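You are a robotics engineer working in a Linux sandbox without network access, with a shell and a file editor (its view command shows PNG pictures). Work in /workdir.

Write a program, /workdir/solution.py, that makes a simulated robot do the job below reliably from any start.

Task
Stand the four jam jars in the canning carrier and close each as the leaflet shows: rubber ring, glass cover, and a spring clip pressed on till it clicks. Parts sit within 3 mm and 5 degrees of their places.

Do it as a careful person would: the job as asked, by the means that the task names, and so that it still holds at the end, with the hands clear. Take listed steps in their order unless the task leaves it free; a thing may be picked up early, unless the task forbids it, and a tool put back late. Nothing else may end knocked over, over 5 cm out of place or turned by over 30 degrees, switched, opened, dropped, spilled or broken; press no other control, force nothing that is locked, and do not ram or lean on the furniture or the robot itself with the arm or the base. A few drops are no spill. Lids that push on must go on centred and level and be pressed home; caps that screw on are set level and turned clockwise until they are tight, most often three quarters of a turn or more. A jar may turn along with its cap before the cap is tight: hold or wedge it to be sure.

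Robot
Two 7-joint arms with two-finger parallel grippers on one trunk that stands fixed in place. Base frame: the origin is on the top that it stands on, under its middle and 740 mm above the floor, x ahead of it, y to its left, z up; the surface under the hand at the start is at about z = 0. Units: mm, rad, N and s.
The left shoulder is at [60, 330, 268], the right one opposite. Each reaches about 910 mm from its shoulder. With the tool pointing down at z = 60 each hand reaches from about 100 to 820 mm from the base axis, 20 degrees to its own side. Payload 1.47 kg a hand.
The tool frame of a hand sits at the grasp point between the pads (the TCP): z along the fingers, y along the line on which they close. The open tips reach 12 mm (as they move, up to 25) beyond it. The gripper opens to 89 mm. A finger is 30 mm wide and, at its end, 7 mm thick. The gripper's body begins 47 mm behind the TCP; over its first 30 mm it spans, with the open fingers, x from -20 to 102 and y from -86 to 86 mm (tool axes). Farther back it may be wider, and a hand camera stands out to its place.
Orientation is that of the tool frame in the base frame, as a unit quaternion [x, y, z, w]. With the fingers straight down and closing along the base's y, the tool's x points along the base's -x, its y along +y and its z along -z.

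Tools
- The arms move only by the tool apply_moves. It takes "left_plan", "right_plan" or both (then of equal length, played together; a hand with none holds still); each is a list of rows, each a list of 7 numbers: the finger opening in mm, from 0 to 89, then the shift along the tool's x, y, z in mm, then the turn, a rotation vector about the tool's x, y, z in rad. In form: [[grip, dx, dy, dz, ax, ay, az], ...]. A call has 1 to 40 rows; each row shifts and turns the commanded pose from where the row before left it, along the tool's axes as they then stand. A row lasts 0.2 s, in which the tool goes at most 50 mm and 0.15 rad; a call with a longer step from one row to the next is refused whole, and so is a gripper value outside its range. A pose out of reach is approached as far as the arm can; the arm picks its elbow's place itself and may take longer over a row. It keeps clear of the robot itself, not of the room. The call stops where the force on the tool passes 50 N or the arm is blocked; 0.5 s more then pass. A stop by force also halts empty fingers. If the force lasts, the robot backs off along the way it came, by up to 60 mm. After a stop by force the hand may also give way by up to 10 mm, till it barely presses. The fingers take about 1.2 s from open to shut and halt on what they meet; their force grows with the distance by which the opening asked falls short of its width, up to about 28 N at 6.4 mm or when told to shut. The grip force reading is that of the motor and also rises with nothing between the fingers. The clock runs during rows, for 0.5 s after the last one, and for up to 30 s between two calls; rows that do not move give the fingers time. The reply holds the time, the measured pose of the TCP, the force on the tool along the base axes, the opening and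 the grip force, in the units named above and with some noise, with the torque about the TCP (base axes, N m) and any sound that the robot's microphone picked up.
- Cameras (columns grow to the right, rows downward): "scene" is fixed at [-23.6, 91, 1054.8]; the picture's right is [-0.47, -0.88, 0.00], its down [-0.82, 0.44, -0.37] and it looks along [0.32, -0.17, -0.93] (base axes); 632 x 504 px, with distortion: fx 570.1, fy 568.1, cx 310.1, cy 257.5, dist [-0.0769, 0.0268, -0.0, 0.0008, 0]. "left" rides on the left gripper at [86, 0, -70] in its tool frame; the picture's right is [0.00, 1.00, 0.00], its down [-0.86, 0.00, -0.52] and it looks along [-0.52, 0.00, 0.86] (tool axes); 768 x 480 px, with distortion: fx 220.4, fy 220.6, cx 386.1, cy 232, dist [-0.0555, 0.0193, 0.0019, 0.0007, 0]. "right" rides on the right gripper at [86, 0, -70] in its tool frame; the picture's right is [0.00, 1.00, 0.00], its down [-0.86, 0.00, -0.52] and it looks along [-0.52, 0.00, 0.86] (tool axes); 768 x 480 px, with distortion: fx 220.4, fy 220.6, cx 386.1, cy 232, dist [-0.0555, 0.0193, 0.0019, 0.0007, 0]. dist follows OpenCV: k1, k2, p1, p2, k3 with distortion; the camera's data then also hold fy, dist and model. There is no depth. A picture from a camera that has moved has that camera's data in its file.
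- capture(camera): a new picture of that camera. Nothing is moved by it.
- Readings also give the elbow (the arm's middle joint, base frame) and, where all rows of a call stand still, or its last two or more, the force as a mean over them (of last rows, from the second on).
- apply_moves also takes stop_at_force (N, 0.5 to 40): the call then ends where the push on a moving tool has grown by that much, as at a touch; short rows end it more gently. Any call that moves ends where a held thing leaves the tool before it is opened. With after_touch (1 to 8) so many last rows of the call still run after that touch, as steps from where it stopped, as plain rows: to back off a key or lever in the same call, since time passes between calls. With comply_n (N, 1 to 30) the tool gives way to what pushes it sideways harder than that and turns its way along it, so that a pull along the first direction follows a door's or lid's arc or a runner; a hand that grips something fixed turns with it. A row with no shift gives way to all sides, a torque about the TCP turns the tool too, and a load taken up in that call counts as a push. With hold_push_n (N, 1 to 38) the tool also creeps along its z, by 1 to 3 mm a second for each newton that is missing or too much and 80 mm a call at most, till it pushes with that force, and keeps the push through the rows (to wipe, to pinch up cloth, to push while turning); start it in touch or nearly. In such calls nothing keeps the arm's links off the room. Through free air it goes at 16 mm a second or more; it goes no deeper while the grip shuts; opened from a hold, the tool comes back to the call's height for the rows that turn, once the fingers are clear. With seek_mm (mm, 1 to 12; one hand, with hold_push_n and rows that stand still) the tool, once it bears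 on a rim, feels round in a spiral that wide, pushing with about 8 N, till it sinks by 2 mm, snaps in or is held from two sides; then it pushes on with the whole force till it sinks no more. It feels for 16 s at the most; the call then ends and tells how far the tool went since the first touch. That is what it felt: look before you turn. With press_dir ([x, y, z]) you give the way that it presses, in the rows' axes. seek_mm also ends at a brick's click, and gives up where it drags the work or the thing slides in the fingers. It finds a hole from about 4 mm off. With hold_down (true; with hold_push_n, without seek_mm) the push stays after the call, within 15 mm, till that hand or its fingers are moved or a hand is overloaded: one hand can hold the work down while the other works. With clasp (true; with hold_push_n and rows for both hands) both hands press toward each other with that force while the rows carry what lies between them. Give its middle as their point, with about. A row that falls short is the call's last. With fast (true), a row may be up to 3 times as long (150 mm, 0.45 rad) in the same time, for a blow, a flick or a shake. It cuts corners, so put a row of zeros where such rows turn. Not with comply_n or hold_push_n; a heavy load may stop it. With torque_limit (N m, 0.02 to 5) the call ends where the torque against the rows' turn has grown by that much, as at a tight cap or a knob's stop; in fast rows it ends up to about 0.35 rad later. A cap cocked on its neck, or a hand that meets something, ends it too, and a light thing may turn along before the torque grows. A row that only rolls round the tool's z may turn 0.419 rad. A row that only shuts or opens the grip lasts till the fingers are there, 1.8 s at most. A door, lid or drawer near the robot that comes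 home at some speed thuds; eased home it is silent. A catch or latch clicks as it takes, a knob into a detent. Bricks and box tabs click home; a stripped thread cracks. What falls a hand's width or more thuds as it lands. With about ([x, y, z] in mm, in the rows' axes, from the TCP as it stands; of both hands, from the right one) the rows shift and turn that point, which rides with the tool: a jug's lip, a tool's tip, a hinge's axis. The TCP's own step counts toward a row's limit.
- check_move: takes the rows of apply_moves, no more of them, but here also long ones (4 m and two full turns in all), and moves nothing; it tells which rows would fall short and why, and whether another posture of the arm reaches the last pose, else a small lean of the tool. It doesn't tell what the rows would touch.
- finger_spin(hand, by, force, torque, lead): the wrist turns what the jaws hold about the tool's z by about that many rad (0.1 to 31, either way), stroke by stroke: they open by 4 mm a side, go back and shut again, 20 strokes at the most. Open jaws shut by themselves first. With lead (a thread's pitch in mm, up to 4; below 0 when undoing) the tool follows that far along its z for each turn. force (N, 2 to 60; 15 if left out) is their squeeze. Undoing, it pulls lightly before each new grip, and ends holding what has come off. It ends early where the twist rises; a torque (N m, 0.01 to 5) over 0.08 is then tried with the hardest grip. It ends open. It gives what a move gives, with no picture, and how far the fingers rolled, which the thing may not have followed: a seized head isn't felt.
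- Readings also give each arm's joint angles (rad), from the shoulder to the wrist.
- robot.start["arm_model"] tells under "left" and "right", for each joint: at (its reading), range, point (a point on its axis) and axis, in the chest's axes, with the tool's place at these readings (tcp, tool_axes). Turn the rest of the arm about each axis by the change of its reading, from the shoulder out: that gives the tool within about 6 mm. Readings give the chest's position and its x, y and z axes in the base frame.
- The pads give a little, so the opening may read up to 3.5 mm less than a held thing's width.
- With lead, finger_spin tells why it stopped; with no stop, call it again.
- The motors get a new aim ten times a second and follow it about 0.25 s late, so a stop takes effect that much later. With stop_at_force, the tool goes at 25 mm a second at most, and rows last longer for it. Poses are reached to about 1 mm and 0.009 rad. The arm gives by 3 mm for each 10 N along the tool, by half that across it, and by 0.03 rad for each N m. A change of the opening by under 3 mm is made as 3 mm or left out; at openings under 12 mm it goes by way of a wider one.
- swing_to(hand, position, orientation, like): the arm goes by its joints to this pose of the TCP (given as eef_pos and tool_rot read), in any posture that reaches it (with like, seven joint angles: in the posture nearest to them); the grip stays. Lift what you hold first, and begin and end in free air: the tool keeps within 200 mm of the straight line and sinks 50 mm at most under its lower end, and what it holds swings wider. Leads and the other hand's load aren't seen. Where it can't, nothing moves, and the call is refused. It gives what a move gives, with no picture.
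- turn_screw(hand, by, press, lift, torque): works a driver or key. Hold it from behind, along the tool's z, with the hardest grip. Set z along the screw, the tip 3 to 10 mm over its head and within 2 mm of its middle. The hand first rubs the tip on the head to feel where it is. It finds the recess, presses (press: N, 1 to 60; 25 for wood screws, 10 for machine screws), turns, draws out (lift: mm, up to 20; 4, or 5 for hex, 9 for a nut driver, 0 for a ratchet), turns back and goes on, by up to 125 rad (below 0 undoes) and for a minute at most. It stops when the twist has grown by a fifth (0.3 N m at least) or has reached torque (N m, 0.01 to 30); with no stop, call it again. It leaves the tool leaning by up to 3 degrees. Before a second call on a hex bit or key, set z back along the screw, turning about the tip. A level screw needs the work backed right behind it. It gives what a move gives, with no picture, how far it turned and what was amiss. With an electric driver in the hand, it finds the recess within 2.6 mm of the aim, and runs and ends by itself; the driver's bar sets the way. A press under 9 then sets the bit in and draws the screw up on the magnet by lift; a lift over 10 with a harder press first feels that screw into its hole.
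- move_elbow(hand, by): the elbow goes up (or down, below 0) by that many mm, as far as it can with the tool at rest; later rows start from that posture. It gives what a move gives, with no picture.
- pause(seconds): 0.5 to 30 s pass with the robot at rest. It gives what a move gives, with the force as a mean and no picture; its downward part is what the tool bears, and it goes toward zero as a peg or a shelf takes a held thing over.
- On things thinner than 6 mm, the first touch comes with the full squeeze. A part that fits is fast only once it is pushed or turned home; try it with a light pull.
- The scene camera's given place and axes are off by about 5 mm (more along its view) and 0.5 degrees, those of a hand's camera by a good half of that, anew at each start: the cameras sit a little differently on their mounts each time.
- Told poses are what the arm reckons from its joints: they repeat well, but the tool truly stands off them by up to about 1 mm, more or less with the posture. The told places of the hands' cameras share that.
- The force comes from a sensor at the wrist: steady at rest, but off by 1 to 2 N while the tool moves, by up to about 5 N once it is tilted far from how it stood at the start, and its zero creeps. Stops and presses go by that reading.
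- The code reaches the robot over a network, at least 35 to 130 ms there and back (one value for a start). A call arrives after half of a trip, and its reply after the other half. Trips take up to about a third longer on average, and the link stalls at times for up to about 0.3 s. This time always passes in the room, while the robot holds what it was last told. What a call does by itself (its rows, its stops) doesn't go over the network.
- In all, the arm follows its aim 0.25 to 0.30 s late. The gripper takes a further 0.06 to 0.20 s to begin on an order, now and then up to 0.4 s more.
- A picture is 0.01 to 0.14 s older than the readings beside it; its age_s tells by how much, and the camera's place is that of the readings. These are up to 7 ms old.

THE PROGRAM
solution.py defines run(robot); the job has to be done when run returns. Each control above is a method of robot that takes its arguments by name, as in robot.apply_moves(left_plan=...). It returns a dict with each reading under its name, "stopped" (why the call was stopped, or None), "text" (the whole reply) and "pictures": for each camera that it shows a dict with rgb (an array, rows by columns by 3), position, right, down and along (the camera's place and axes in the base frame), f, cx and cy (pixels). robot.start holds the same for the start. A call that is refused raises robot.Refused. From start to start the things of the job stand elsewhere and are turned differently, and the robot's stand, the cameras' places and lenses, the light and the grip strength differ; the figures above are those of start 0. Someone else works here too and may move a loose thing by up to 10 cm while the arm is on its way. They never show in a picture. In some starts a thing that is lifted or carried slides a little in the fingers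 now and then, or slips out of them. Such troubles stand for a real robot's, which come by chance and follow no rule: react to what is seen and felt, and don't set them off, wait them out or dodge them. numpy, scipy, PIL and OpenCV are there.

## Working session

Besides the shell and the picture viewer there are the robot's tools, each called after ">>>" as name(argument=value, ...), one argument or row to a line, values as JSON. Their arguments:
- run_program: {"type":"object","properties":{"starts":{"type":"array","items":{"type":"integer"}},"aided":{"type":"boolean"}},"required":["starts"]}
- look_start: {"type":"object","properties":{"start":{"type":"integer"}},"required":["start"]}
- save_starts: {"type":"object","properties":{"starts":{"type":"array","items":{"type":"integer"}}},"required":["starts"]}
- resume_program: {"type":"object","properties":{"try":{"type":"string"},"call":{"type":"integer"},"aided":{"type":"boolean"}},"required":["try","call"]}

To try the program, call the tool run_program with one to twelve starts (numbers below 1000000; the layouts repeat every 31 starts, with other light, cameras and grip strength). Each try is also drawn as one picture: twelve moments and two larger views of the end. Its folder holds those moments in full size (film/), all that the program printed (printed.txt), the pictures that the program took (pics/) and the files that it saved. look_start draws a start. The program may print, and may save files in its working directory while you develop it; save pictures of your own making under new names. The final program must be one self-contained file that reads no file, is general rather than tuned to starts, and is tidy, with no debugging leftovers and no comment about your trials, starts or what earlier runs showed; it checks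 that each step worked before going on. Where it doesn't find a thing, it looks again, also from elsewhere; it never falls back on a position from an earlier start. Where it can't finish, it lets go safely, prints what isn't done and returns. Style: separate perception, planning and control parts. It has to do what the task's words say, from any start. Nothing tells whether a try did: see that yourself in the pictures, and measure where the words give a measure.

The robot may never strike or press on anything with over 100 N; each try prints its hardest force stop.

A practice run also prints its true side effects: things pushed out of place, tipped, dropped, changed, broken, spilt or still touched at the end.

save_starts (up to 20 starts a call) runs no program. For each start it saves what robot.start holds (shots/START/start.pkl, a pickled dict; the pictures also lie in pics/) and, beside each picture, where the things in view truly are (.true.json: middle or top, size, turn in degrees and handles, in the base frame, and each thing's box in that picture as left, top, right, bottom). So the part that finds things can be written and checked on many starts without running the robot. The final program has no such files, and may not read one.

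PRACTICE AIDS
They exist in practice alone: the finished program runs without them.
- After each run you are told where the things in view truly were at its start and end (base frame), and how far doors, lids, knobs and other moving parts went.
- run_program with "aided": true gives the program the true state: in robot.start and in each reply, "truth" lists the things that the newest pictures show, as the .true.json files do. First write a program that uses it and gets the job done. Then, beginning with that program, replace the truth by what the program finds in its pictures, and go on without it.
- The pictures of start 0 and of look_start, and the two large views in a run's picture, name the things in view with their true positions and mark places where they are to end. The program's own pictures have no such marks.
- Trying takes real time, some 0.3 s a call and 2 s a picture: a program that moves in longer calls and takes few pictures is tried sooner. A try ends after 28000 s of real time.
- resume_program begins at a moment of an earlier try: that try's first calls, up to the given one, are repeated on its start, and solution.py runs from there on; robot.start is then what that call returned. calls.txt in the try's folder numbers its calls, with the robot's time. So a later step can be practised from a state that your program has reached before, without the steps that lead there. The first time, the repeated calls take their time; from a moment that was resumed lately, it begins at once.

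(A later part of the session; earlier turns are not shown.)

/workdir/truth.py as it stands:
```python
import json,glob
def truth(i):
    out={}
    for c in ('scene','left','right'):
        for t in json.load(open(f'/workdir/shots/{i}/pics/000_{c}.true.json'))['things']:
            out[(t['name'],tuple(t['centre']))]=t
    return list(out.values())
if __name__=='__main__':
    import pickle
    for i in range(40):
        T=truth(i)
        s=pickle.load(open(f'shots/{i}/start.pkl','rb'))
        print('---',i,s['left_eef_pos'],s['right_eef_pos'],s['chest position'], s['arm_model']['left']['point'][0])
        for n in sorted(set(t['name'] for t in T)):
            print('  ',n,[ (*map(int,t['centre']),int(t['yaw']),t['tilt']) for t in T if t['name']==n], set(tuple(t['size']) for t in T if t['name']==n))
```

View /workdir/view/m0.png

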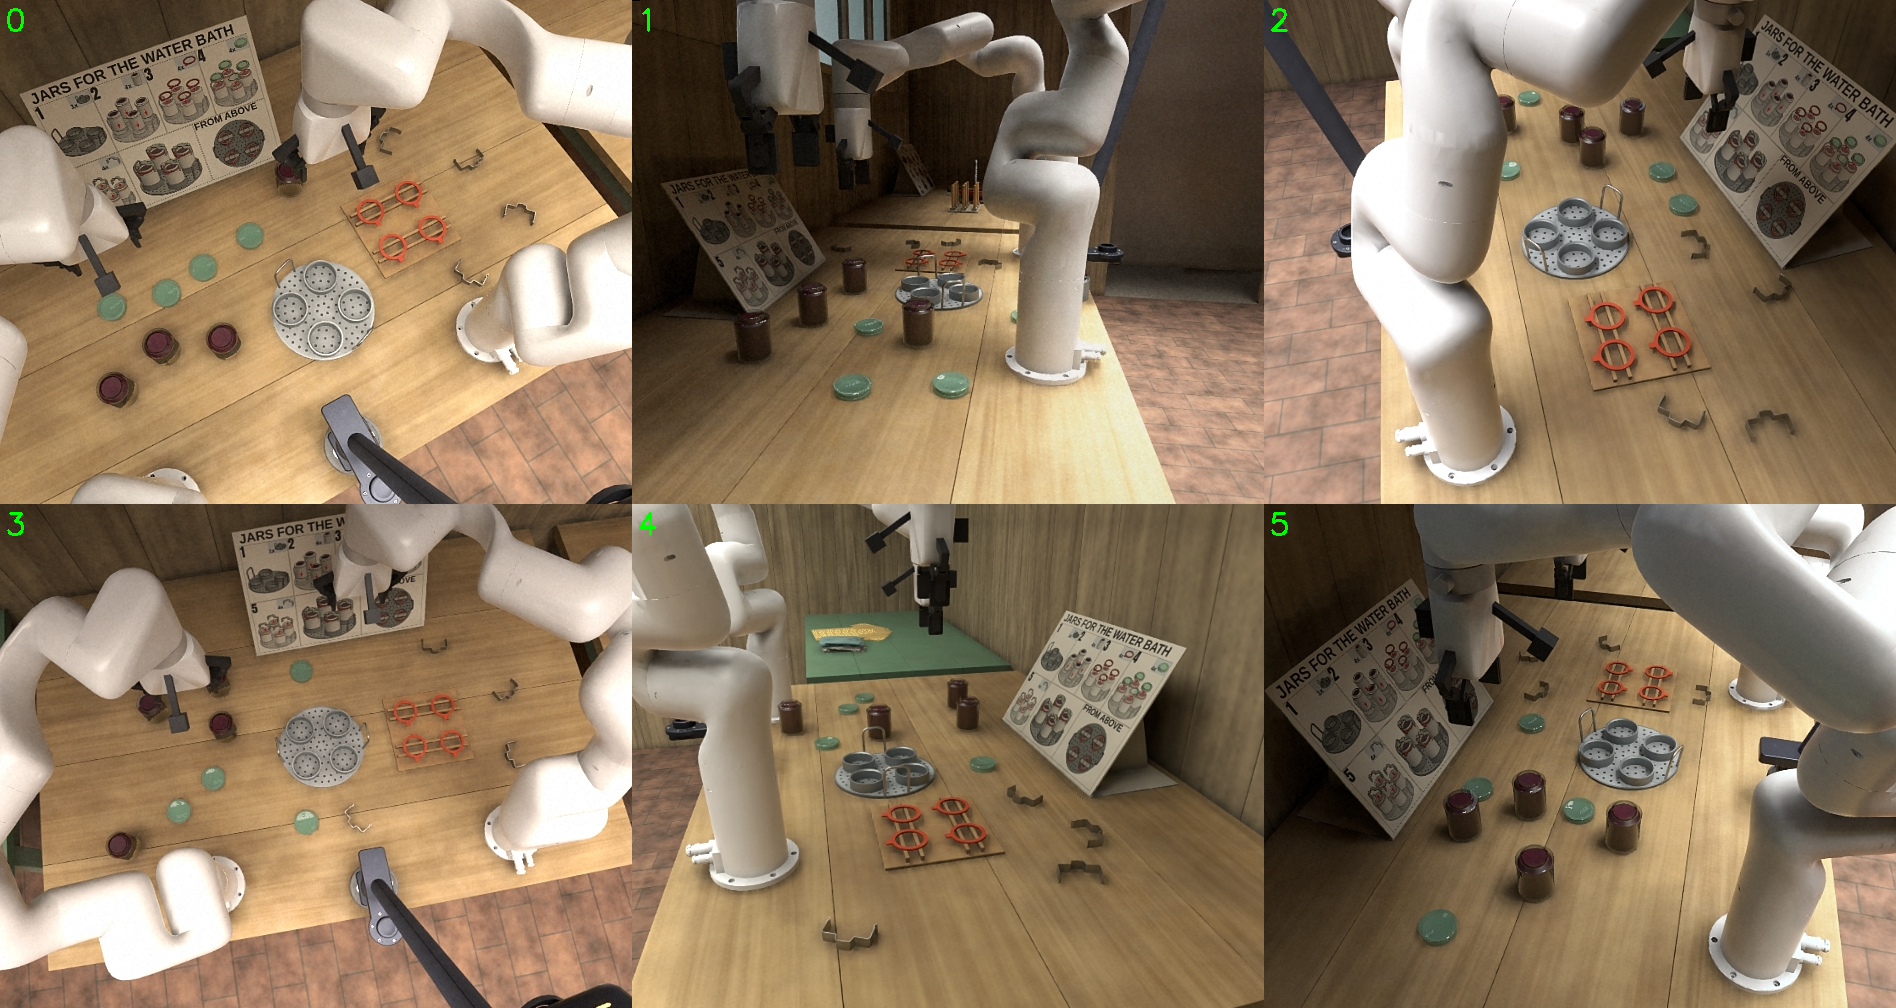

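View /workdir/view/m6.png

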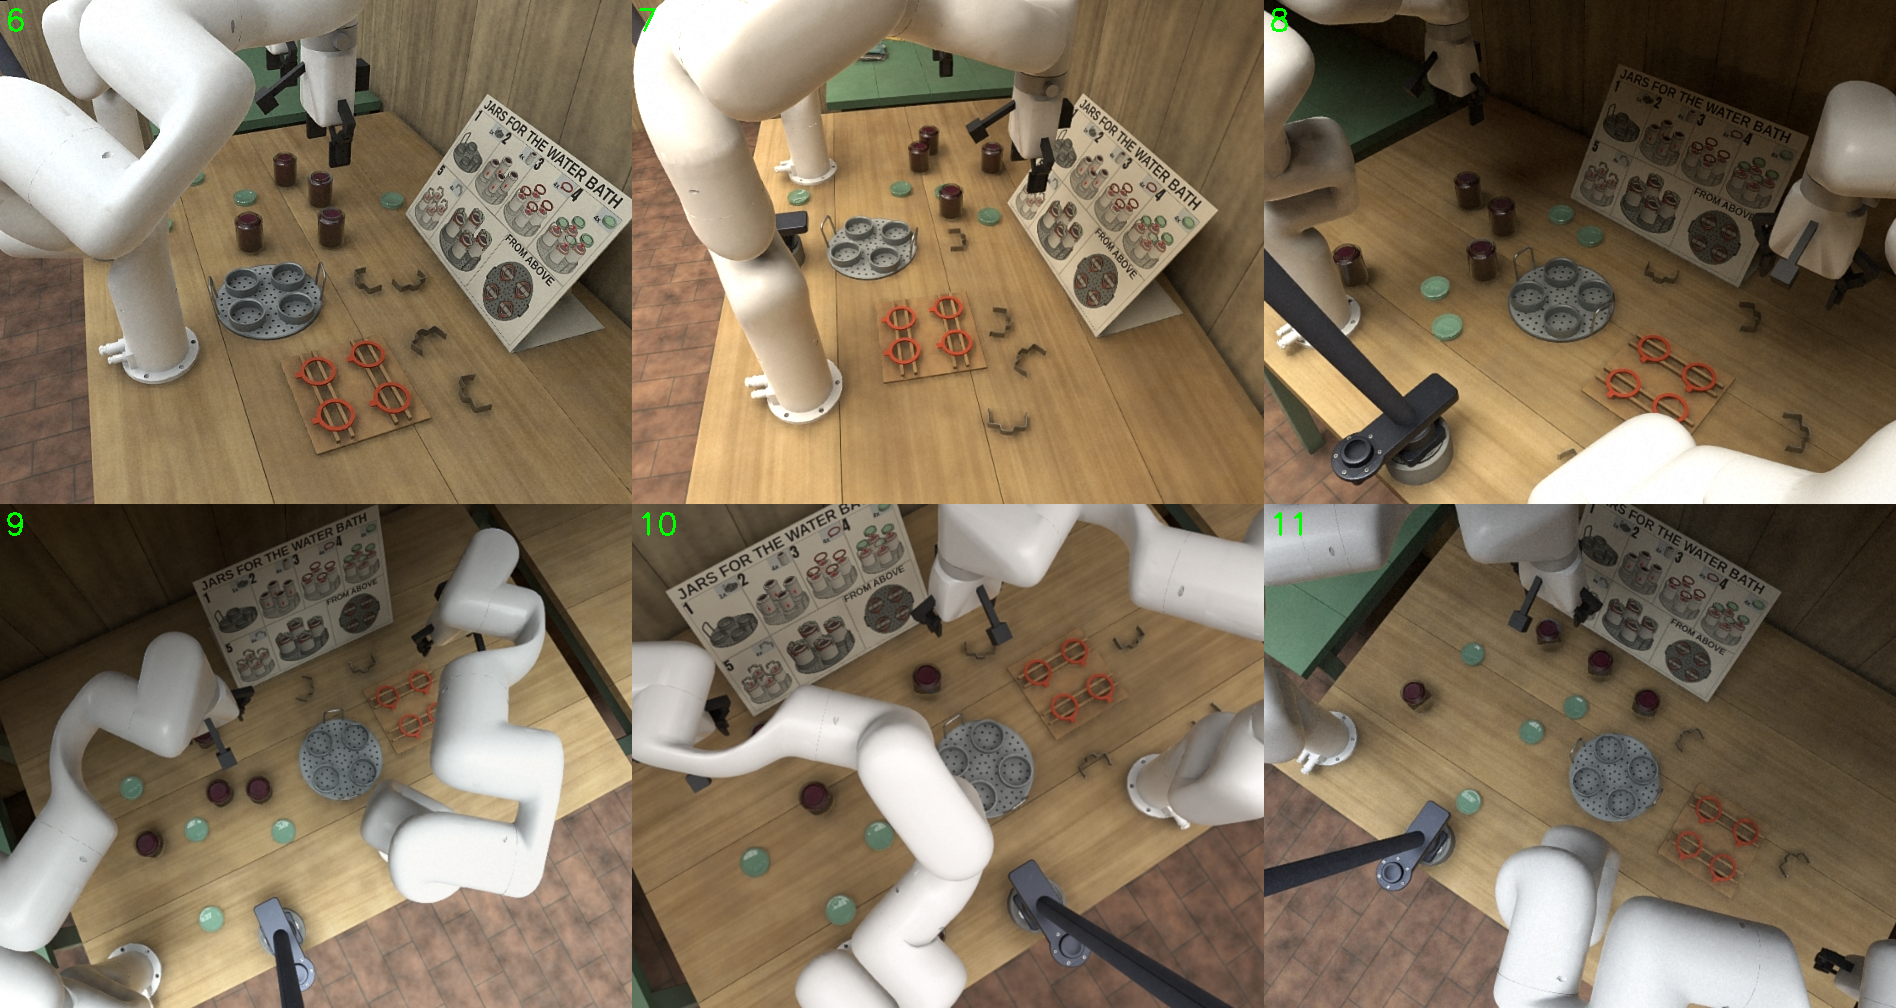

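```bash
cd /workdir; python3 truth.py 2>/dev/null| sed -n '127,200p' | sed 's/{.*//'
```

```text
--- 21 [411.7, 393.6, 326.0] [390.6, -28.4, 296.0] [0.1, 0.1, 267.9] [60.0, 330.0, 0.0]
   canning carrier [(271, -4, 33, -18, 0)] 
   fresh jam jar [(434, 203, 38, 29, 0), (534, 249, 38, -76, 0), (527, 140, 38, 112, 0), (494, -206, 38, -159, 0)] 
   glass cover [(440, 429, 6, -9, 0), (230, 165, 6, 2, 0), (298, 284, 6, -86, 0), (215, 326, 6, -164, 0)] 
   rubber sealing ring [(287, -264, 17, -98, 0), (288, -344, 17, -90, 0), (370, -255, 17, -90, 0), (370, -330, 17, -86, 0)] 
   spring clip [(492, -507, 7, 83, 90), (500, -342, 7, -164, 90), (303, -448, 7, -17, 90)] 
--- 22 [518.8, -5.1, 241.9] [96.2, -729.0, 331.6] [0.1, 0.0, 268.2] [60.0, 330.0, 0.0]
   canning carrier [(165, -156, 33, 169, 0)] 
   fresh jam jar [(355, -181, 38, -14, 0), (212, 108, 38, -60, 0), (483, -140, 38, 73, 0), (440, -51, 38, -6, 0)] 
   glass cover [(446, 168, 6, -96, 0), (531, -38, 6, 58, 0), (542, -372, 6, -67, 0), (374, 49, 6, -100, 0)] 
   rubber sealing ring [(280, -455, 17, -90, 0), (285, -534, 17, -92, 0), (370, -455, 17, -90, 0), (370, -545, 17, -90, 0)] 
   spring clip [(85, -505, 7, 4, 90), (210, -763, 7, 24, 90), (193, -597, 7, -38, 90)] 
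--- 23 [387.8, 537.3, 351.8] [462.4, 13.1, 274.6] [0.2, -0.2, 268.0] [60.0, 330.0, 0.0]
   canning carrier [(167, 156, 33, 92, 0)] 
   fresh jam jar [(293, 494, 38, -104, 0), (314, 329, 38, -169, 0), (404, 352, 38, 106, 0), (509, 415, 38, 43, 0)] 
   glass cover [(458, 172, 6, 101, 0), (162, 608, 6, -79, 0), (569, 111, 6, -177, 0), (486, 530, 6, 87, 0)] 
   rubber sealing ring [(289, -58, 17, -94, 0), (285, -142, 17, -90, 0), (370, -55, 17, -90, 0), (370, -145, 17, -90, 0)] 
   spring clip [(94, -84, 7, -7, 90), (441, -281, 7, -13, 90), (524, 27, 7, -83, 90)] 
--- 24 [409.0, 339.4, 308.9] [384.5, -74.2, 327.0] [-0.1, 0.0, 268.0] [60.0, 330.0, 0.0]
   canning carrier [(222, 49, 33, 93, 0)] 
   fresh jam jar [(264, 527, 38, 71, 0), (326, 427, 38, 162, 0), (545, 343, 38, -176, 0), (403, 224, 38, -133, 0)] 
   glass cover [(544, 210, 6, -102, 0), (200, 324, 6, -85, 0), (497, 89, 6, -33, 0), (330, 333, 6, -120, 0)] 
   rubber sealing ring [(284, -162, 17, -86, 0), (280, -245, 17, -90, 0), (370, -166, 17, -91, 0), (370, -245, 17, -90, 0)] 
   spring clip [(514, -188, 7, 160, 90), (521, -321, 7, -130, 90), (442, -366, 7, 91, 90)] 
--- 25 [426.5, 179.2, 283.2] [374.1, -114.9, 317.3] [0.1, -0.1, 268.0] [60.0, 330.0, 0.0]
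   canning carrier [(269, -36, 33, -5, 0)] 
   fresh jam jar [(129, 211, 38, 28, 0), (237, 182, 38, -179, 0), (373, 145, 38, 13, 0), (504, 175, 38, 81, 0)] 
   glass cover [(514, 39, 6, 76, 0), (540, 303, 6, -149, 0), (485, -68, 6, -62, 0), (350, 463, 6, 147, 0)] 
   rubber sealing ring [(280, -255, 17, -90, 0), (280, -345, 17, -90, 0), (370, -255, 17, -90, 0), (370, -332, 17, -90, 0)] 
   spring clip [(200, -514, 7, 130, 90), (211, -428, 7, -150, 90), (363, -456, 7, 33, 90)] 
--- 26 [351.4, 512.7, 351.5] [461.7, 32.8, 342.0] [-0.0, 0.2, 268.1] [60.0, 330.0, 0.0]
   canning carrier [(253, 141, 33, 148, 0)] 
   fresh jam jar [(124, 461, 38, -42, 0), (318, 604, 38, 96, 0), (363, 444, 38, -35, 0), (481, 103, 38, 36, 0)] 
   glass cover [(500, 220, 6, 58, 0), (173, 588, 6, 126, 0), (251, 380, 6, -111, 0), (499, 382, 6, 26, 0)] 
   rubber sealing ring [(279, -66, 17, -88, 0), (280, -145, 17, -90, 0), (370, -55, 17, -90, 0), (370, -145, 17, -90, 0)] 
   spring clip [(464, 12, 7, -124, 90), (425, -282, 7, 59, 90), (133, -55, 7, 23, 90)] 
--- 27 [492.4, 448.9, 300.6] [462.0, -27.8, 268.0] [0.2, 0.0, 268.1] [60.0, 330.0, 0.0]
   canning carrier [(190, -19, 33, 86, 0)] 
   fresh jam jar [(569, 363, 38, -126, 0), (414, 309, 38, -125, 0), (383, 89, 38, -157, 0), (514, 130, 38, 142, 0)] 
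   glass cover [(205, 177, 6, -80, 0), (308, 285, 6, 6, 0), (570, 256, 6, 97, 0), (177, 338, 6, 91, 0)] 
   rubber sealing ring [(285, -206, 17, -96, 0), (290, -285, 17, -91, 0), (370, -205, 17, -90, 0), (370, -295, 17, -90, 0)] 
   spring clip [(274, -488, 7, 150, 90), (387, -498, 7, -96, 90), (490, -336, 7, 127, 90)] 
--- 28 [383.6, 512.6, 297.5] [385.8, 66.9, 328.1] [-0.0, -0.2, 267.9] [60.0, 330.0, 0.0]
   canning carrier [(331, 40, 33, -179, 0)] 
   fresh jam jar [(265, 487, 38, 145, 0), (529, 197, 38, -42, 0), (457, 327, 38, 54, 0), (280, 233, 38, -36, 0)] 
   glass cover [(174, 199, 6, -30, 0), (444, 426, 6, -116, 0), (375, 206, 6, 0, 0), (300, 348, 6, 66, 0)] 
   rubber sealing ring [(279, -157, 17, -88, 0), (285, -244, 17, -94, 0), (370, -155, 17, -90, 0), (370, -245, 17, -90, 0)] 
   spring clip [(106, -42, 7, -165, 90), (193, -423, 7, -1, 90), (503, 100, 7, 98, 90)] 
--- 29 [451.4, 393.9, 303.7] [390.0, -43.3, 286.6] [0.1, -0.1, 267.9] [60.0, 330.0, 0.0]
   canning carrier [(211, 51, 33, -9, 0)] 
   fresh jam jar [(495, 422, 38, -7, 0), (224, 531, 38, -53, 0), (452, 103, 38, 162, 0), (448, 330, 38, -175, 0)] 
   glass cover [(203, 296, 6, 150, 0), (317, 512, 6, 122, 0), (535, -56, 6, -55, 0), (332, 401, 6, -166, 0)] 
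   rubber sealing ring [(290, -168, 17, -88, 0), (280, -245, 17, -90, 0), (370, -155, 17, -90, 0), (370, -246, 17, -90, 0)] 
   spring clip [(522, -234, 7, 49, 90), (400, -42, 7, 126, 90), (295, -417, 7, -21, 90)] 
--- 30 [431.0, 170.4, 259.5] [432.9, -163.3, 282.1] [-0.0, -0.2, 268.0] [60.0, 330.0, 0.0]
   canning carrier [(239, -79, 33, -95, 0)] 
   fresh jam jar [(86, 125, 38, -164, 0), (416, 332, 38, -85, 0), (204, 139, 38, 29, 0), (-8, 161, 38, -137, 0)] 
   glass cover [(446, 201, 6, -40, 0), (234, 233, 6, 121, 0), (410, 22, 6, 43, 0), (339, 154, 6, -140, 0)] 
   rubber sealing ring [(186, -261, 17, -96, 0), (180, -345, 17, -90, 0), (270, -255, 17, -90, 0), (271, -338, 17, -87, 0)] 
   spring clip [(470, -243, 7, -84, 90), (449, -108, 7, 144, 90), (468, -378, 7, -92, 90)] 
--- 31 [439.8, 144.7, 269.8] [412.5, -209.8, 306.2] [0.0, 0.0, 268.0] [60.0, 330.0, 0.0]
   canning carrier [(243, -74, 33, -159, 0)] 
   fresh jam jar [(265, 118, 38, 5, 0), (274, 322, 38, -41, 0), (309, 222, 38, -119, 0), (511, -142, 38, 75, 0)] 
   glass cover [(437, 281, 6, -44, 0), (427, 92, 6, 97, 0), (413, 176, 6, -179, 0), (445, -19, 6, -130, 0)] 
   rubber sealing ring [(283, -255, 17, -89, 0), (280, -345, 17, -90, 0), (370, -255, 17, -90, 0), (370, -345, 17, -90, 0)] 
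   spring clip [(232, -527, 7, 44, 90), (168, -359, 7, -150, 90), (508, -380, 7, 129, 90)] 
--- 32 [337.0, 460.2, 351.5] [462.4, 17.8, 306.3] [0.1, 0.0, 268.0] [60.0, 330.0, 0.0]
   canning carrier [(278, 40, 33, 117, 0)] 
   fresh jam jar [(273, 281, 38, 66, 0), (470, 51, 38, -61, 0), (487, 236, 38, 21, 0), (523, 383, 38, -23, 0)] 
   glass cover [(91, 154, 6, 6, 0), (331, 452, 6, 69, 0), (372, 250, 6, -17, 0), (196, 421, 6, -50, 0)] 
   rubber sealing ring [(280, -155, 17, -90, 0), (280, -245, 17, -90, 0), (370, -155, 17, -90, 0), (370, -245, 17, -90, 0)] 
   spring clip [(429, -374, 7, -61, 90), (313, -415, 7, -133, 90), (177, -196, 7, -35, 90)] 
--- 33 [439.9, 466.0, 279.4] [506.7, 6.4, 255.2] [-0.0, 0.1, 267.9] [60.0, 330.0, 0.0]
   canning carrier [(284, 26, 33, -147, 0)] 
```

View /workdir/view/m12.png

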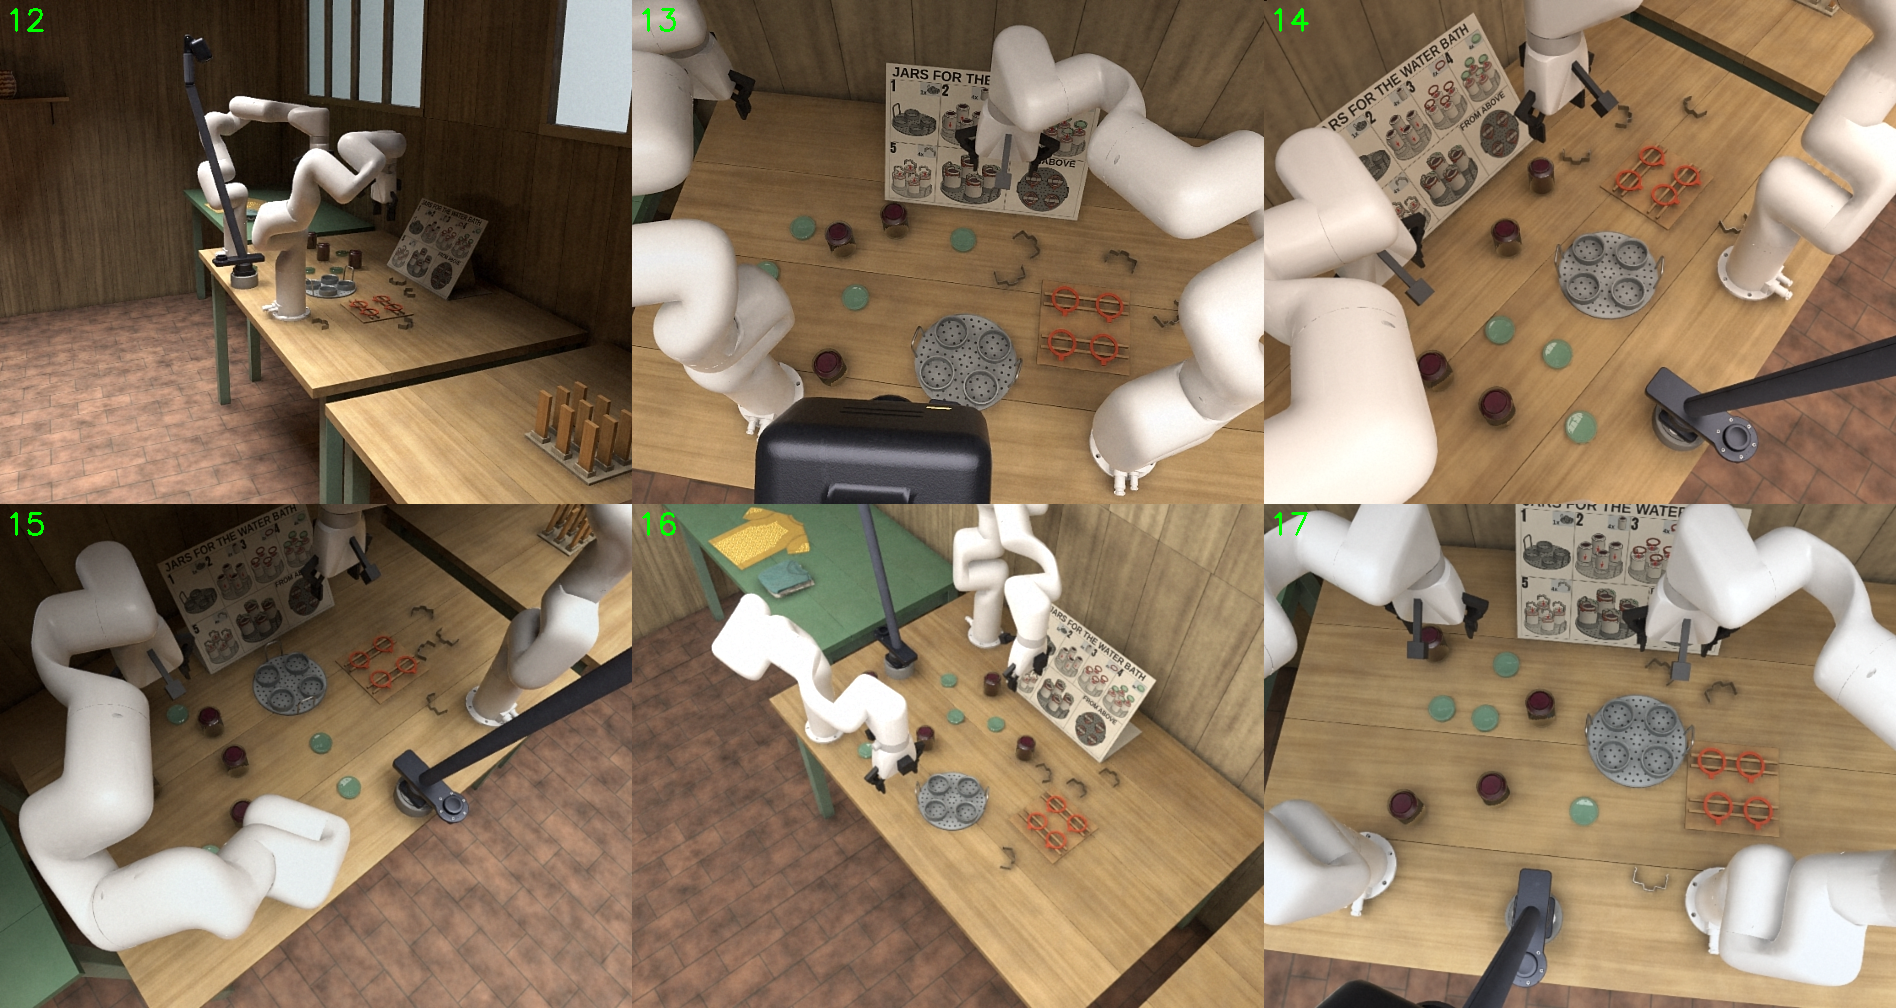

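View /workdir/view/m24.png

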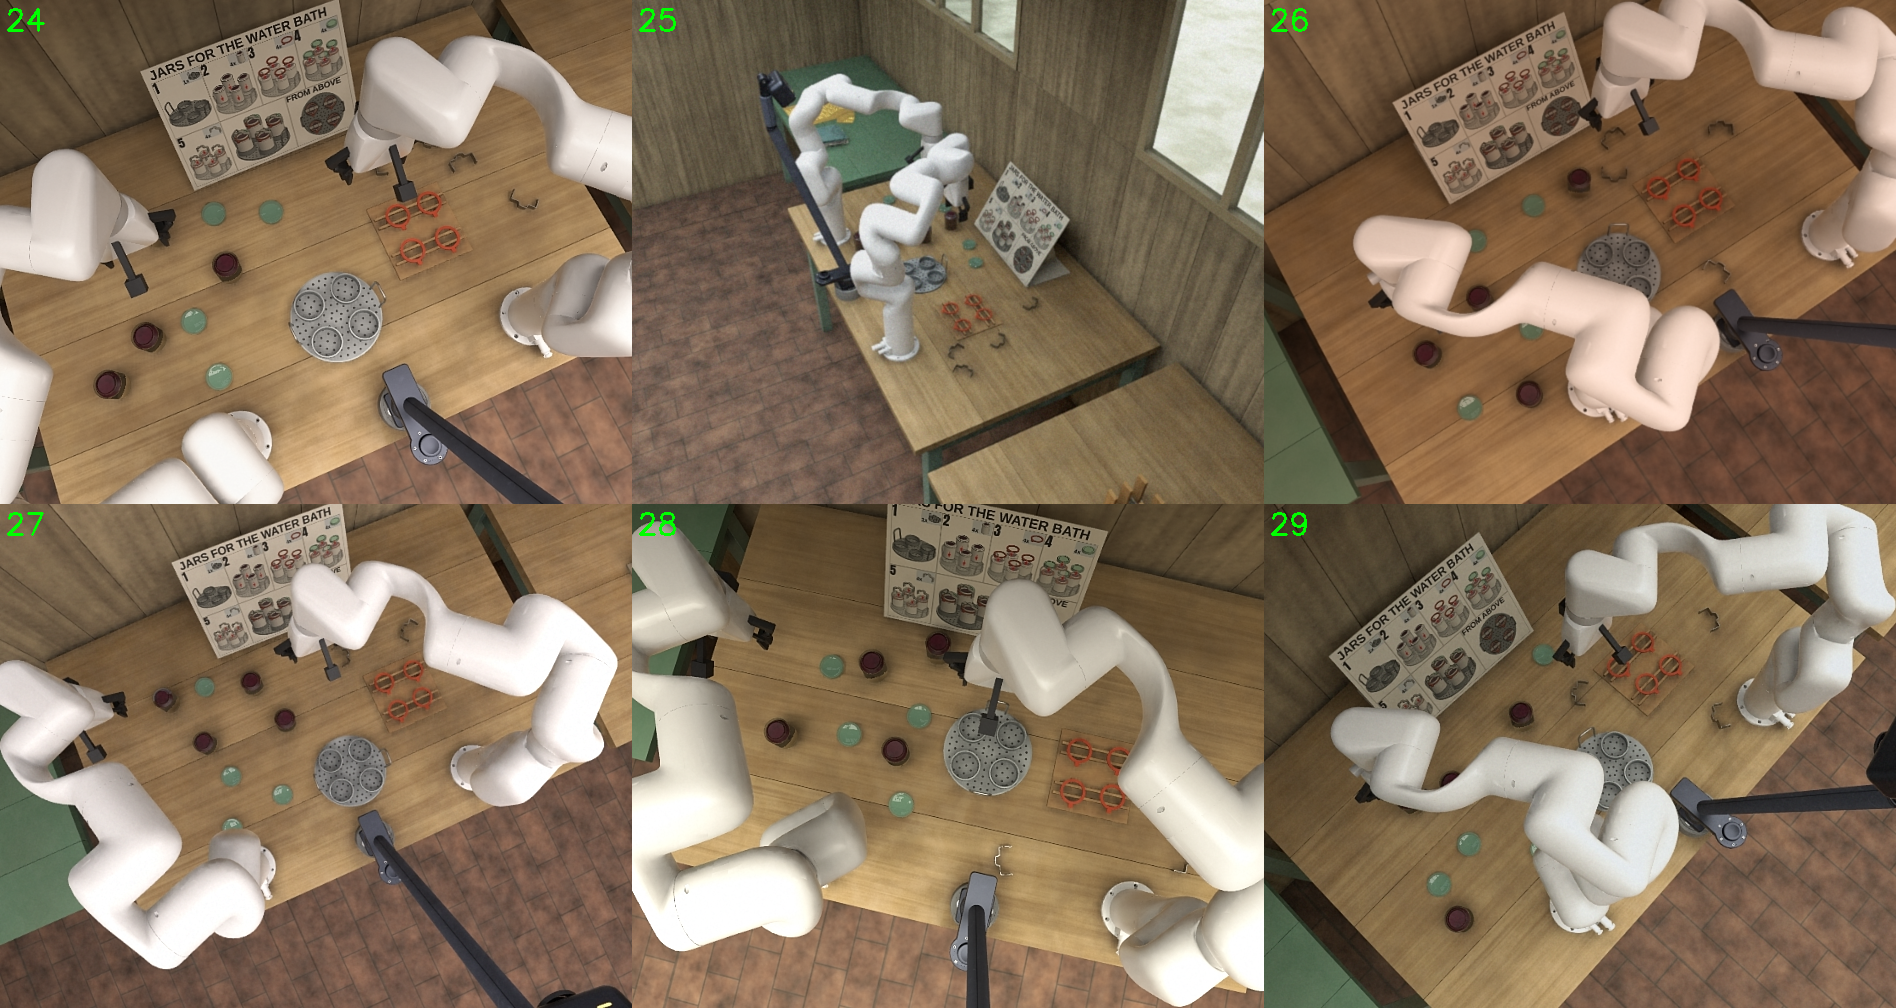

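```bash
mkdir -p /workdir/dev && cd /workdir && cat > dev/base.py <<'E'
import numpy as np, pickle, time, os
from scipy.spatial.transform import Rotation as Rot
DOWN = np.diag([-1.,1.,-1.])
def Rz(a): return Rot.from_euler('z',a).as_matrix()
def Ry(a): return Rot.from_euler('y',a).as_matrix()
def Rx(a): return Rot.from_euler('x',a).as_matrix()
def down(yaw=0., tilt=0.): return Rz(np.radians(yaw))@DOWN@Ry(np.radians(tilt))
class Arm:
    def __init__(s, robot, side):
        s.r=robot; s.side=side; s.last=robot.start
        s.p=s.pos(); s.R=s.rot(); s.grip=min(89,s.last[side+'_grip_width'])
        s.n=0
    def pos(s): return np.array(s.last[s.side+'_eef_pos'],float)
    def rot(s): return Rot.from_quat(s.last[s.side+'_tool_rot']).as_matrix()
    def rows(s,p,R,grip,step=40,turn=0.14):
        n=int(max(1,np.ceil(np.linalg.norm(p-s.p)/step),np.ceil(Rot.from_matrix(s.R.T@R).magnitude()/turn)))
        rv=Rot.from_matrix(s.R.T@R).as_rotvec()/n
        out=[];Rc=s.R.copy()
        for i in range(n):
            out.append([float(grip),*map(float,Rc.T@((p-s.p)/n)),*map(float,rv)])
            Rc=Rc@Rot.from_rotvec(rv).as_matrix()
        return out
    def go(s,p=None,R=None,grip=None,step=40,turn=0.14,hold=0,**kw):
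        p=s.p if p is None else np.array(p,float); R=s.R if R is None else R
        if grip is not None: s.grip=grip
        rows=s.rows(p,R,s.grip,step,turn)+[[float(s.grip),0,0,0,0,0,0]]*hold
        t=time.time()
        for i in range(0,len(rows),40):
            s.last=s.r.apply_moves(**{s.side+'_plan':rows[i:i+40]},**kw)
            if s.last['stopped']: break
        L=s.last
        print(s.side,'go',np.round(p,1),'->',s.pos(),'dR',round(Rot.from_matrix(R.T@s.rot()).magnitude(),4),'F',L[s.side+'_contact_force'],'w',L[s.side+'_grip_width'],L[s.side+'_gripper_force'],'stop',L['stopped'],'t',L['t'],'wall',round(time.time()-t,1),list(L.get('pictures',{})))
        if L['stopped']: s.p=s.pos(); s.R=s.rot()
        else: s.p=p; s.R=R
        return L
    def shot(s,name,cam=None):
        t=time.time()
        L=s.r.capture(camera=cam or s.side)
        print('shot',name,round(time.time()-t,1))
        pickle.dump(L,open(name+'.pkl','wb'))
        return L
E
cat > dev/ex1.py <<'E'
def run(robot):
    print(os.getcwd(), os.path.exists('/workdir/truth.py'), dir(robot))
    Lh=Arm(robot,'left'); Rh=Arm(robot,'right')
    Lh.go([330,350,300]); print(Lh.last['text'])
    # clip
    Rh.go([232,-527,200]);Rh.shot('c0'); 
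    Rh.go([232+40,-527,60]);Rh.shot('c1'); 
    Rh.go([232,-527,40],down(-46));Rh.shot('c2'); 
    Rh.go([232+60,-527,40],down(0));Rh.shot('c3'); 
    Rh.go([370,-345,120],down(0));Rh.shot('r0'); 
    Rh.go([370,-345,50],down(0));Rh.shot('r1'); 
    Rh.go([370,-345,50],down(0,-30));Rh.shot('r2'); 
    Rh.go([300,-74,160],down(0));Rh.shot('k0'); 
    Rh.go([300,-74,100],down(0));Rh.shot('k1'); 
    Rh.go([470,-100,200],down(0,-20));Rh.shot('leaf0'); 
    print(Rh.last['text'])
    Rh.go([400,-350,300],down(0))
    Lh.go([300,118,160]); Lh.go([300,118,100]); Lh.shot('j0')
    Lh.go([265,118,100]); Lh.shot('j1')
    Lh.go([265,118,72],down(0,-30)); Lh.shot('j2')
    Lh.go([265,118,160],down(0));Lh.go([440,92,160]);Lh.go([440,92,35]); Lh.shot('v0')
    Lh.go([420,92,35],down(0,-30)); Lh.shot('v1')
    Lh.go([440,92,200],down(0))
    L=Lh.shot('e');print(L['text']);print(L.keys())
E
cat dev/base.py dev/ex1.py > solution.py
```

```text
(no output)
```

>>> run_program(
  starts=[0],
  aided=true,
)

```text
start 0: the program ran to its end; ended at 39 s after 37 calls; force stops 0; side effects: none; picture: runs/003_start0/film.png
truly, at the start (base frame, mm): canning carrier middle [243.0, -74.0, 33.0], turned -159.0 degrees; fresh jam jar middle [265.0, 118.0, 38.0], turned 5.0 degrees; rubber sealing ring middle [283.0, -255.0, 17.0], turned -89.0 degrees; glass cover middle [437.0, 281.0, 6.0], turned -44.0 degrees; fresh jam jar middle [274.0, 322.0, 38.0], turned -41.0 degrees; rubber sealing ring middle [280.0, -345.0, 17.0], turned -90.0 degrees; glass cover middle [427.0, 92.0, 6.0], turned 97.0 degrees; fresh jam jar middle [309.0, 222.0, 38.0], turned -119.0 degrees; rubber sealing ring middle [370.0, -255.0, 17.0], turned -90.0 degrees; glass cover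 middle [413.0, 176.0, 6.0], turned -179.0 degrees; fresh jam jar middle [511.0, -142.0, 38.0], turned 75.0 degrees; rubber sealing ring middle [370.0, -345.0, 17.0], turned -90.0 degrees; glass cover middle [445.0, -19.0, 6.0], turned -130.0 degrees; spring clip middle [232.0, -527.0, 7.0], turned 44.0 degrees; spring clip middle [168.0, -359.0, 7.0], turned -150.0 degrees; spring clip middle [508.0, -380.0, 7.0], turned 129.0 degrees
truly, at the end (base frame, mm): canning carrier middle [243.0, -74.0, 33.0], turned -159.0 degrees; fresh jam jar middle [259.0, 119.0, 38.0], turned 1.0 degrees; rubber sealing ring middle [283.0, -255.0, 17.0], turned -89.0 degrees; glass cover middle [437.0, 281.0, 6.0], turned -44.0 degrees; fresh jam jar middle [274.0, 322.0, 38.0], turned -41.0 degrees; rubber sealing ring middle [280.0, -345.0, 17.0], turned -90.0 degrees; glass cover middle [427.0, 92.0, 6.0], turned 97.0 degrees; fresh jam jar middle [309.0, 222.0, 38.0], turned -119.0 degrees; rubber sealing ring middle [370.0, -255.0, 17.0], turned -90.0 degrees; glass cover middle [413.0, 176.0, 6.0], turned -179.0 degrees; fresh jam jar middle [511.0, -142.0, 38.0], turned 75.0 degrees; rubber sealing ring middle [370.0, -345.0, 17.0], turned -90.0 degrees; glass cover middle [445.0, -19.0, 6.0], turned -130.0 degrees; spring clip middle [232.0, -527.0, 7.0], turned 44.0 degrees; spring clip middle [168.0, -359.0, 7.0], turned -150.0 degrees; spring clip middle [508.0, -380.0, 7.0], turned 129.0 degrees
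r2 1.1
right go [300. -74. 160.] -> [299.9 -73.2 160. ] dR 0.0049 F [0.0, -0.1, 0.0] w 88.8 0.0 stop None t 18.5 wall 2.2 []
shot k0 0.8
right go [300. -74. 100.] -> [299.2 -73.3  99.6] dR 0.0049 F [0.2, -0.3, 0.1] w 88.8 0.1 stop None t 19.5 wall 1.6 []
shot k1 0.9
right go [ 470. -100.  200.] -> [469.1 -99.  199.1] dR 0.0042 F [0.0, -0.1, 0.5] w 88.8 0.0 stop None t 21.9 wall 2.5 []
shot leaf0 1.0
t: 21.9
left_eef_pos: [330.9, 349.5, 300.5]
left_tool_rot: [0.0, 1.0, 0.0, 0.0]
left_contact_force: [0.0, 0.0, 0.0]
left_wrist_torque: [0.01, 0.01, 0.01]
left_grip_width: 88.8
left_gripper_force: 0.0
left_joint angles: [0.522, -0.806, -0.407, 2.433, -0.291, 1.477, -2.883]
left_elbow: [-83.9, 437.0, 505.1]
right_eef_pos: [469.1, -99.0, 199.1]
right_tool_rot: [0.0, 0.985, 0.002, 0.173]
right_contact_force: [0.0, -0.1, 0.5]
right_wrist_torque: [0.03, 0.05, 0.02]
right_grip_width: 88.8
right_gripper_force: 0.0
right_joint angles: [2.21, -1.093, -1.257, 2.276, -1.356, 1.422, -1.705]
right_elbow: [250.9, -503.1, 417.2]
right joints allow a turn about the tool's z of: [5.061, -1.222]
chest position: [-0.0, -0.0, 267.9]
chest axes: [[1.0, 0.0, 0.0], [0.0, 1.0, 0.0], [0.0, 0.0, 1.0]]
right go [ 400. -350.  300.] -> [ 399.1 -349.3  299.2] dR 0.0063 F [0.5, -0.1, 0.3] w 88.8 0.1 stop None t 23.9 wall 2.0 []
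left go [300. 118. 160.] -> [300.7 118.1 160.1] dR 0.0 F [0.0, 0.1, 0.0] w 88.8 0.1 stop None t 26.7 wall 2.6 []
left go [300. 118. 100.] -> [300.8 118.9 100.9] dR 0.0028 F [-0.3, 0.1, 0.3] w 88.8 0.0 stop None t 27.7 wall 1.6 []
shot j0 1.3
left go [265. 118. 100.] -> [265.4 119.3 100.2] dR 0.0028 F [-0.3, 0.1, 0.0] w 88.8 0.1 stop None t 28.5 wall 1.2 []
shot j1 0.8
left go [265. 118.  72.] -> [265.3 119.3  72. ] dR 0.002 F [-0.1, 0.1, -0.3] w 88.8 0.1 stop None t 30.0 wall 1.6 []
shot j2 0.8
left go [265. 118. 160.] -> [266.  118.9 159.9] dR 0.002 F [-0.1, 0.0, -0.2] w 88.8 0.1 stop None t 31.6 wall 1.4 []
left go [440.  92. 160.] -> [439.7  92.2 160.7] dR 0.0 F [-0.2, 0.1, -0.2] w 88.8 0.0 stop None t 33.9 wall 2.5 []
left go [440.  92.  35.] -> [439.6  92.3  35.6] dR 0.0028 F [0.1, -0.1, 0.3] w 88.8 0.0 stop None t 35.3 wall 1.5 []
shot v0 0.8
left go [420.  92.  35.] -> [418.8  91.9  35. ] dR 0.0073 F [-0.3, -0.1, 0.2] w 88.8 0.1 stop None t 36.8 wall 1.6 []
shot v1 0.7
left go [440.  92. 200.] -> [440.8  92.5 199.9] dR 0.0066 F [-0.2, 0.0, -0.2] w 88.8 0.0 stop None t 39.2 wall 2.1 []
shot e 1.0
taken
dict_keys(['stopped', 'text', 'taken', 'truth', 'pictures'])
```

```bash
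cd /workdir; ls runs/003_start0 runs/003_start0/*/ | head -120; head -50 runs/003_start0/printed.txt; cat runs/003_start0/calls.txt | head -20
```

```text
runs/003_start0:
c0.pkl
c1.pkl
c2.pkl
c3.pkl
calls.txt
e.pkl
film
film.png
j0.pkl
j1.pkl
j2.pkl
k0.pkl
k1.pkl
leaf0.pkl
pics
printed.txt
r0.pkl
r1.pkl
r2.pkl
solution.py
v0.pkl
v1.pkl

runs/003_start0/film/:
00_0s.png
01_5s.png
02_5s.png
03_10s.png
04_16s.png
05_22s.png
06_22s.png
07_28s.png
08_34s.png
09_39s.png
10_39s.png
11_39s.png

runs/003_start0/pics/:
000_left.json
000_left.png
000_right.json
000_right.png
000_scene.json
000_scene.png
004_right.json
004_right.png
006_right.json
006_right.png
008_right.json
008_right.png
011_right.json
011_right.png
013_right.json
013_right.png
015_right.json
015_right.png
018_right.json
018_right.png
020_right.json
020_right.png
022_right.json
022_right.png
025_right.json
025_right.png
030_left.json
030_left.png
032_left.json
032_left.png
034_left.json
034_left.png
039_left.json
039_left.png
041_left.json
041_left.png
044_left.json
044_left.png
/workdir/runs/003_start0 True ['Refused', '__class__', '__delattr__', '__dict__', '__dir__', '__doc__', '__eq__', '__firstlineno__', '__format__', '__ge__', '__getattr__', '__getattribute__', '__getstate__', '__gt__', '__hash__', '__init__', '__init_subclass__', '__le__', '__lt__', '__module__', '__ne__', '__new__', '__reduce__', '__reduce_ex__', '__repr__', '__setattr__', '__sizeof__', '__static_attributes__', '__str__', '__subclasshook__', '__weakref__', '_answer', '_n', 'start']
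left go [330. 350. 300.] -> [331.  349.7 300.7] dR 0.0 F [-0.1, -0.1, -0.1] w 88.8 0.1 stop None t 2.4 wall 2.0 []
t: 2.4
left_eef_pos: [331.0, 349.7, 300.7]
left_tool_rot: [0.0, 1.0, 0.0, 0.0]
left_contact_force: [-0.1, -0.1, -0.1]
left_wrist_torque: [0.01, -0.01, 0.01]
left_grip_width: 88.8
left_gripper_force: 0.1
left_joint angles: [0.52, -0.806, -0.407, 2.433, -0.291, 1.478, -2.883]
left_elbow: [-83.9, 437.0, 505.1]
right_eef_pos: [364.4, -143.7, 320.9]
right_tool_rot: [0.001, 1.0, -0.001, 0.0]
right_contact_force: [0.2, 0.0, 0.2]
right_wrist_torque: [0.0, 0.03, 0.0]
right_grip_width: 88.8
right_gripper_force: 0.1
right_joint angles: [1.08, -0.463, -0.421, 2.173, -0.187, 1.4, -2.409]
right_elbow: [38.1, -417.0, 552.1]
left joints allow a turn about the tool's z of: [1.396, -6.283]
chest position: [-0.0, -0.0, 267.9]
chest axes: [[1.0, 0.0, 0.0], [0.0, 1.0, 0.0], [0.0, 0.0, 1.0]]
right go [ 232. -527.  200.] -> [ 231.7 -526.6  199.3] dR 0.0028 F [0.5, -0.1, -0.1] w 88.8 0.0 stop None t 5.3 wall 2.4 []
shot c0 1.1
right go [ 272. -527.   60.] -> [ 271.9 -526.4   59.8] dR 0.0049 F [0.7, -0.2, 0.3] w 88.8 0.1 stop None t 6.7 wall 1.4 []
shot c1 0.8
right go [ 232. -527.   40.] -> [ 232.2 -525.9   39.7] dR 0.0026 F [0.2, 0.0, 0.4] w 88.8 0.0 stop None t 8.5 wall 1.6 []
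shot c2 0.8
right go [ 292. -527.   40.] -> [ 291.8 -526.5   39.5] dR 0.0087 F [0.1, -0.2, 0.0] w 88.8 0.1 stop None t 10.3 wall 1.7 []
shot c3 0.9
right go [ 370. -345.  120.] -> [ 369.  -344.9  118.9] dR 0.006 F [0.0, 0.1, -0.1] w 88.8 0.0 stop None t 12.9 wall 2.8 []
shot r0 0.8
right go [ 370. -345.   50.] -> [ 370.4 -344.4   49. ] dR 0.0057 F [0.5, -0.1, 0.0] w 88.8 0.0 stop None t 14.7 wall 1.5 []
shot r1 0.7
right go [ 370. -345.   50.] -> [ 369.7 -344.1   49.8] dR 0.0066 F [0.2, 0.1, 0.6] w 88.8 0.0 stop None t 16.1 wall 1.4 []
shot r2 1.1
right go [300. -74. 160.] -> [299.9 -73.2 160. ] dR 0.0049 F [0.0, -0.1, 0.0] w 88.8 0.0 stop None t 18.5 wall 2.2 []
shot k0 0.8
right go [300. -74. 100.] -> [299.2 -73.3  99.6] dR 0.0049 F [0.2, -0.3, 0.1] w 88.8 0.1 stop None t 19.5 wall 1.6 []
shot k1 0.9
right go [ 470. -100.  200.] -> [469.1 -99.  199.1] dR 0.0042 F [0.0, -0.1, 0.5] w 88.8 0.0 stop None t 21.9 wall 2.5 []
shot leaf0 1.0
t: 21.9
left_eef_pos: [330.9, 349.5, 300.5]
left_tool_rot: [0.0, 1.0, 0.0, 0.0]
left_contact_force: [0.0, 0.0, 0.0]
left_wrist_torque: [0.01, 0.01, 0.01]
left_grip_width: 88.8
left_gripper_force: 0.0
left_joint angles: [0.522, -0.806, -0.407, 2.433, -0.291, 1.477, -2.883]
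1 2.4 s apply_moves
2 5.3 s apply_moves
3 5.3 s capture
4 6.7 s apply_moves
5 6.7 s capture
6 8.5 s apply_moves
7 8.6 s capture
8 10.3 s apply_moves
9 10.4 s capture
10 12.9 s apply_moves
11 13.0 s capture
12 14.7 s apply_moves
13 14.8 s capture
14 16.1 s apply_moves
15 16.2 s capture
16 18.5 s apply_moves
17 18.6 s capture
18 19.5 s apply_moves
19 19.6 s capture
20 21.9 s apply_moves
```

```bash
cd /workdir; cat > dev/vw.py <<'E'
import cv2,numpy as np,pickle
def load(run,name):
    L=pickle.load(open(f'/workdir/runs/{run}/{name}.pkl','rb'))
    return list(L['pictures'].values())[0]
def bgr(p): return np.ascontiguousarray(p['rgb'][...,::-1])
def grid(ims,cols,out):
    h=max(i.shape[0] for i in ims); w=max(i.shape[1] for i in ims)
    ims=[cv2.copyMakeBorder(i if i.ndim==3 else cv2.cvtColor(i,cv2.COLOR_GRAY2BGR),0,h-i.shape[0],0,w-i.shape[1],cv2.BORDER_CONSTANT) for i in ims]
    while len(ims)%cols: ims.append(np.zeros_like(ims[0]))
    cv2.imwrite('/workdir/view/'+out,np.vstack([np.hstack(ims[i:i+cols]) for i in range(0,len(ims),cols)]))
def zoom(im,f): return cv2.resize(im,None,fx=f,fy=f,interpolation=cv2.INTER_CUBIC)
E
cd dev; python3 -c "
from vw import *
r='003_start0'
grid([bgr(load(r,n)) for n in ['c0','c1','c2','c3','r1','r2']],2,'a.png')
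grid([bgr(load(r,n)) for n in ['k0','k1','j0','j2','v0','v1']],2,'b.png')
grid([zoom(bgr(load(r,'leaf0'))[::-1,::-1],2)],1,'c.png')
"
```

```text
(no output)
```

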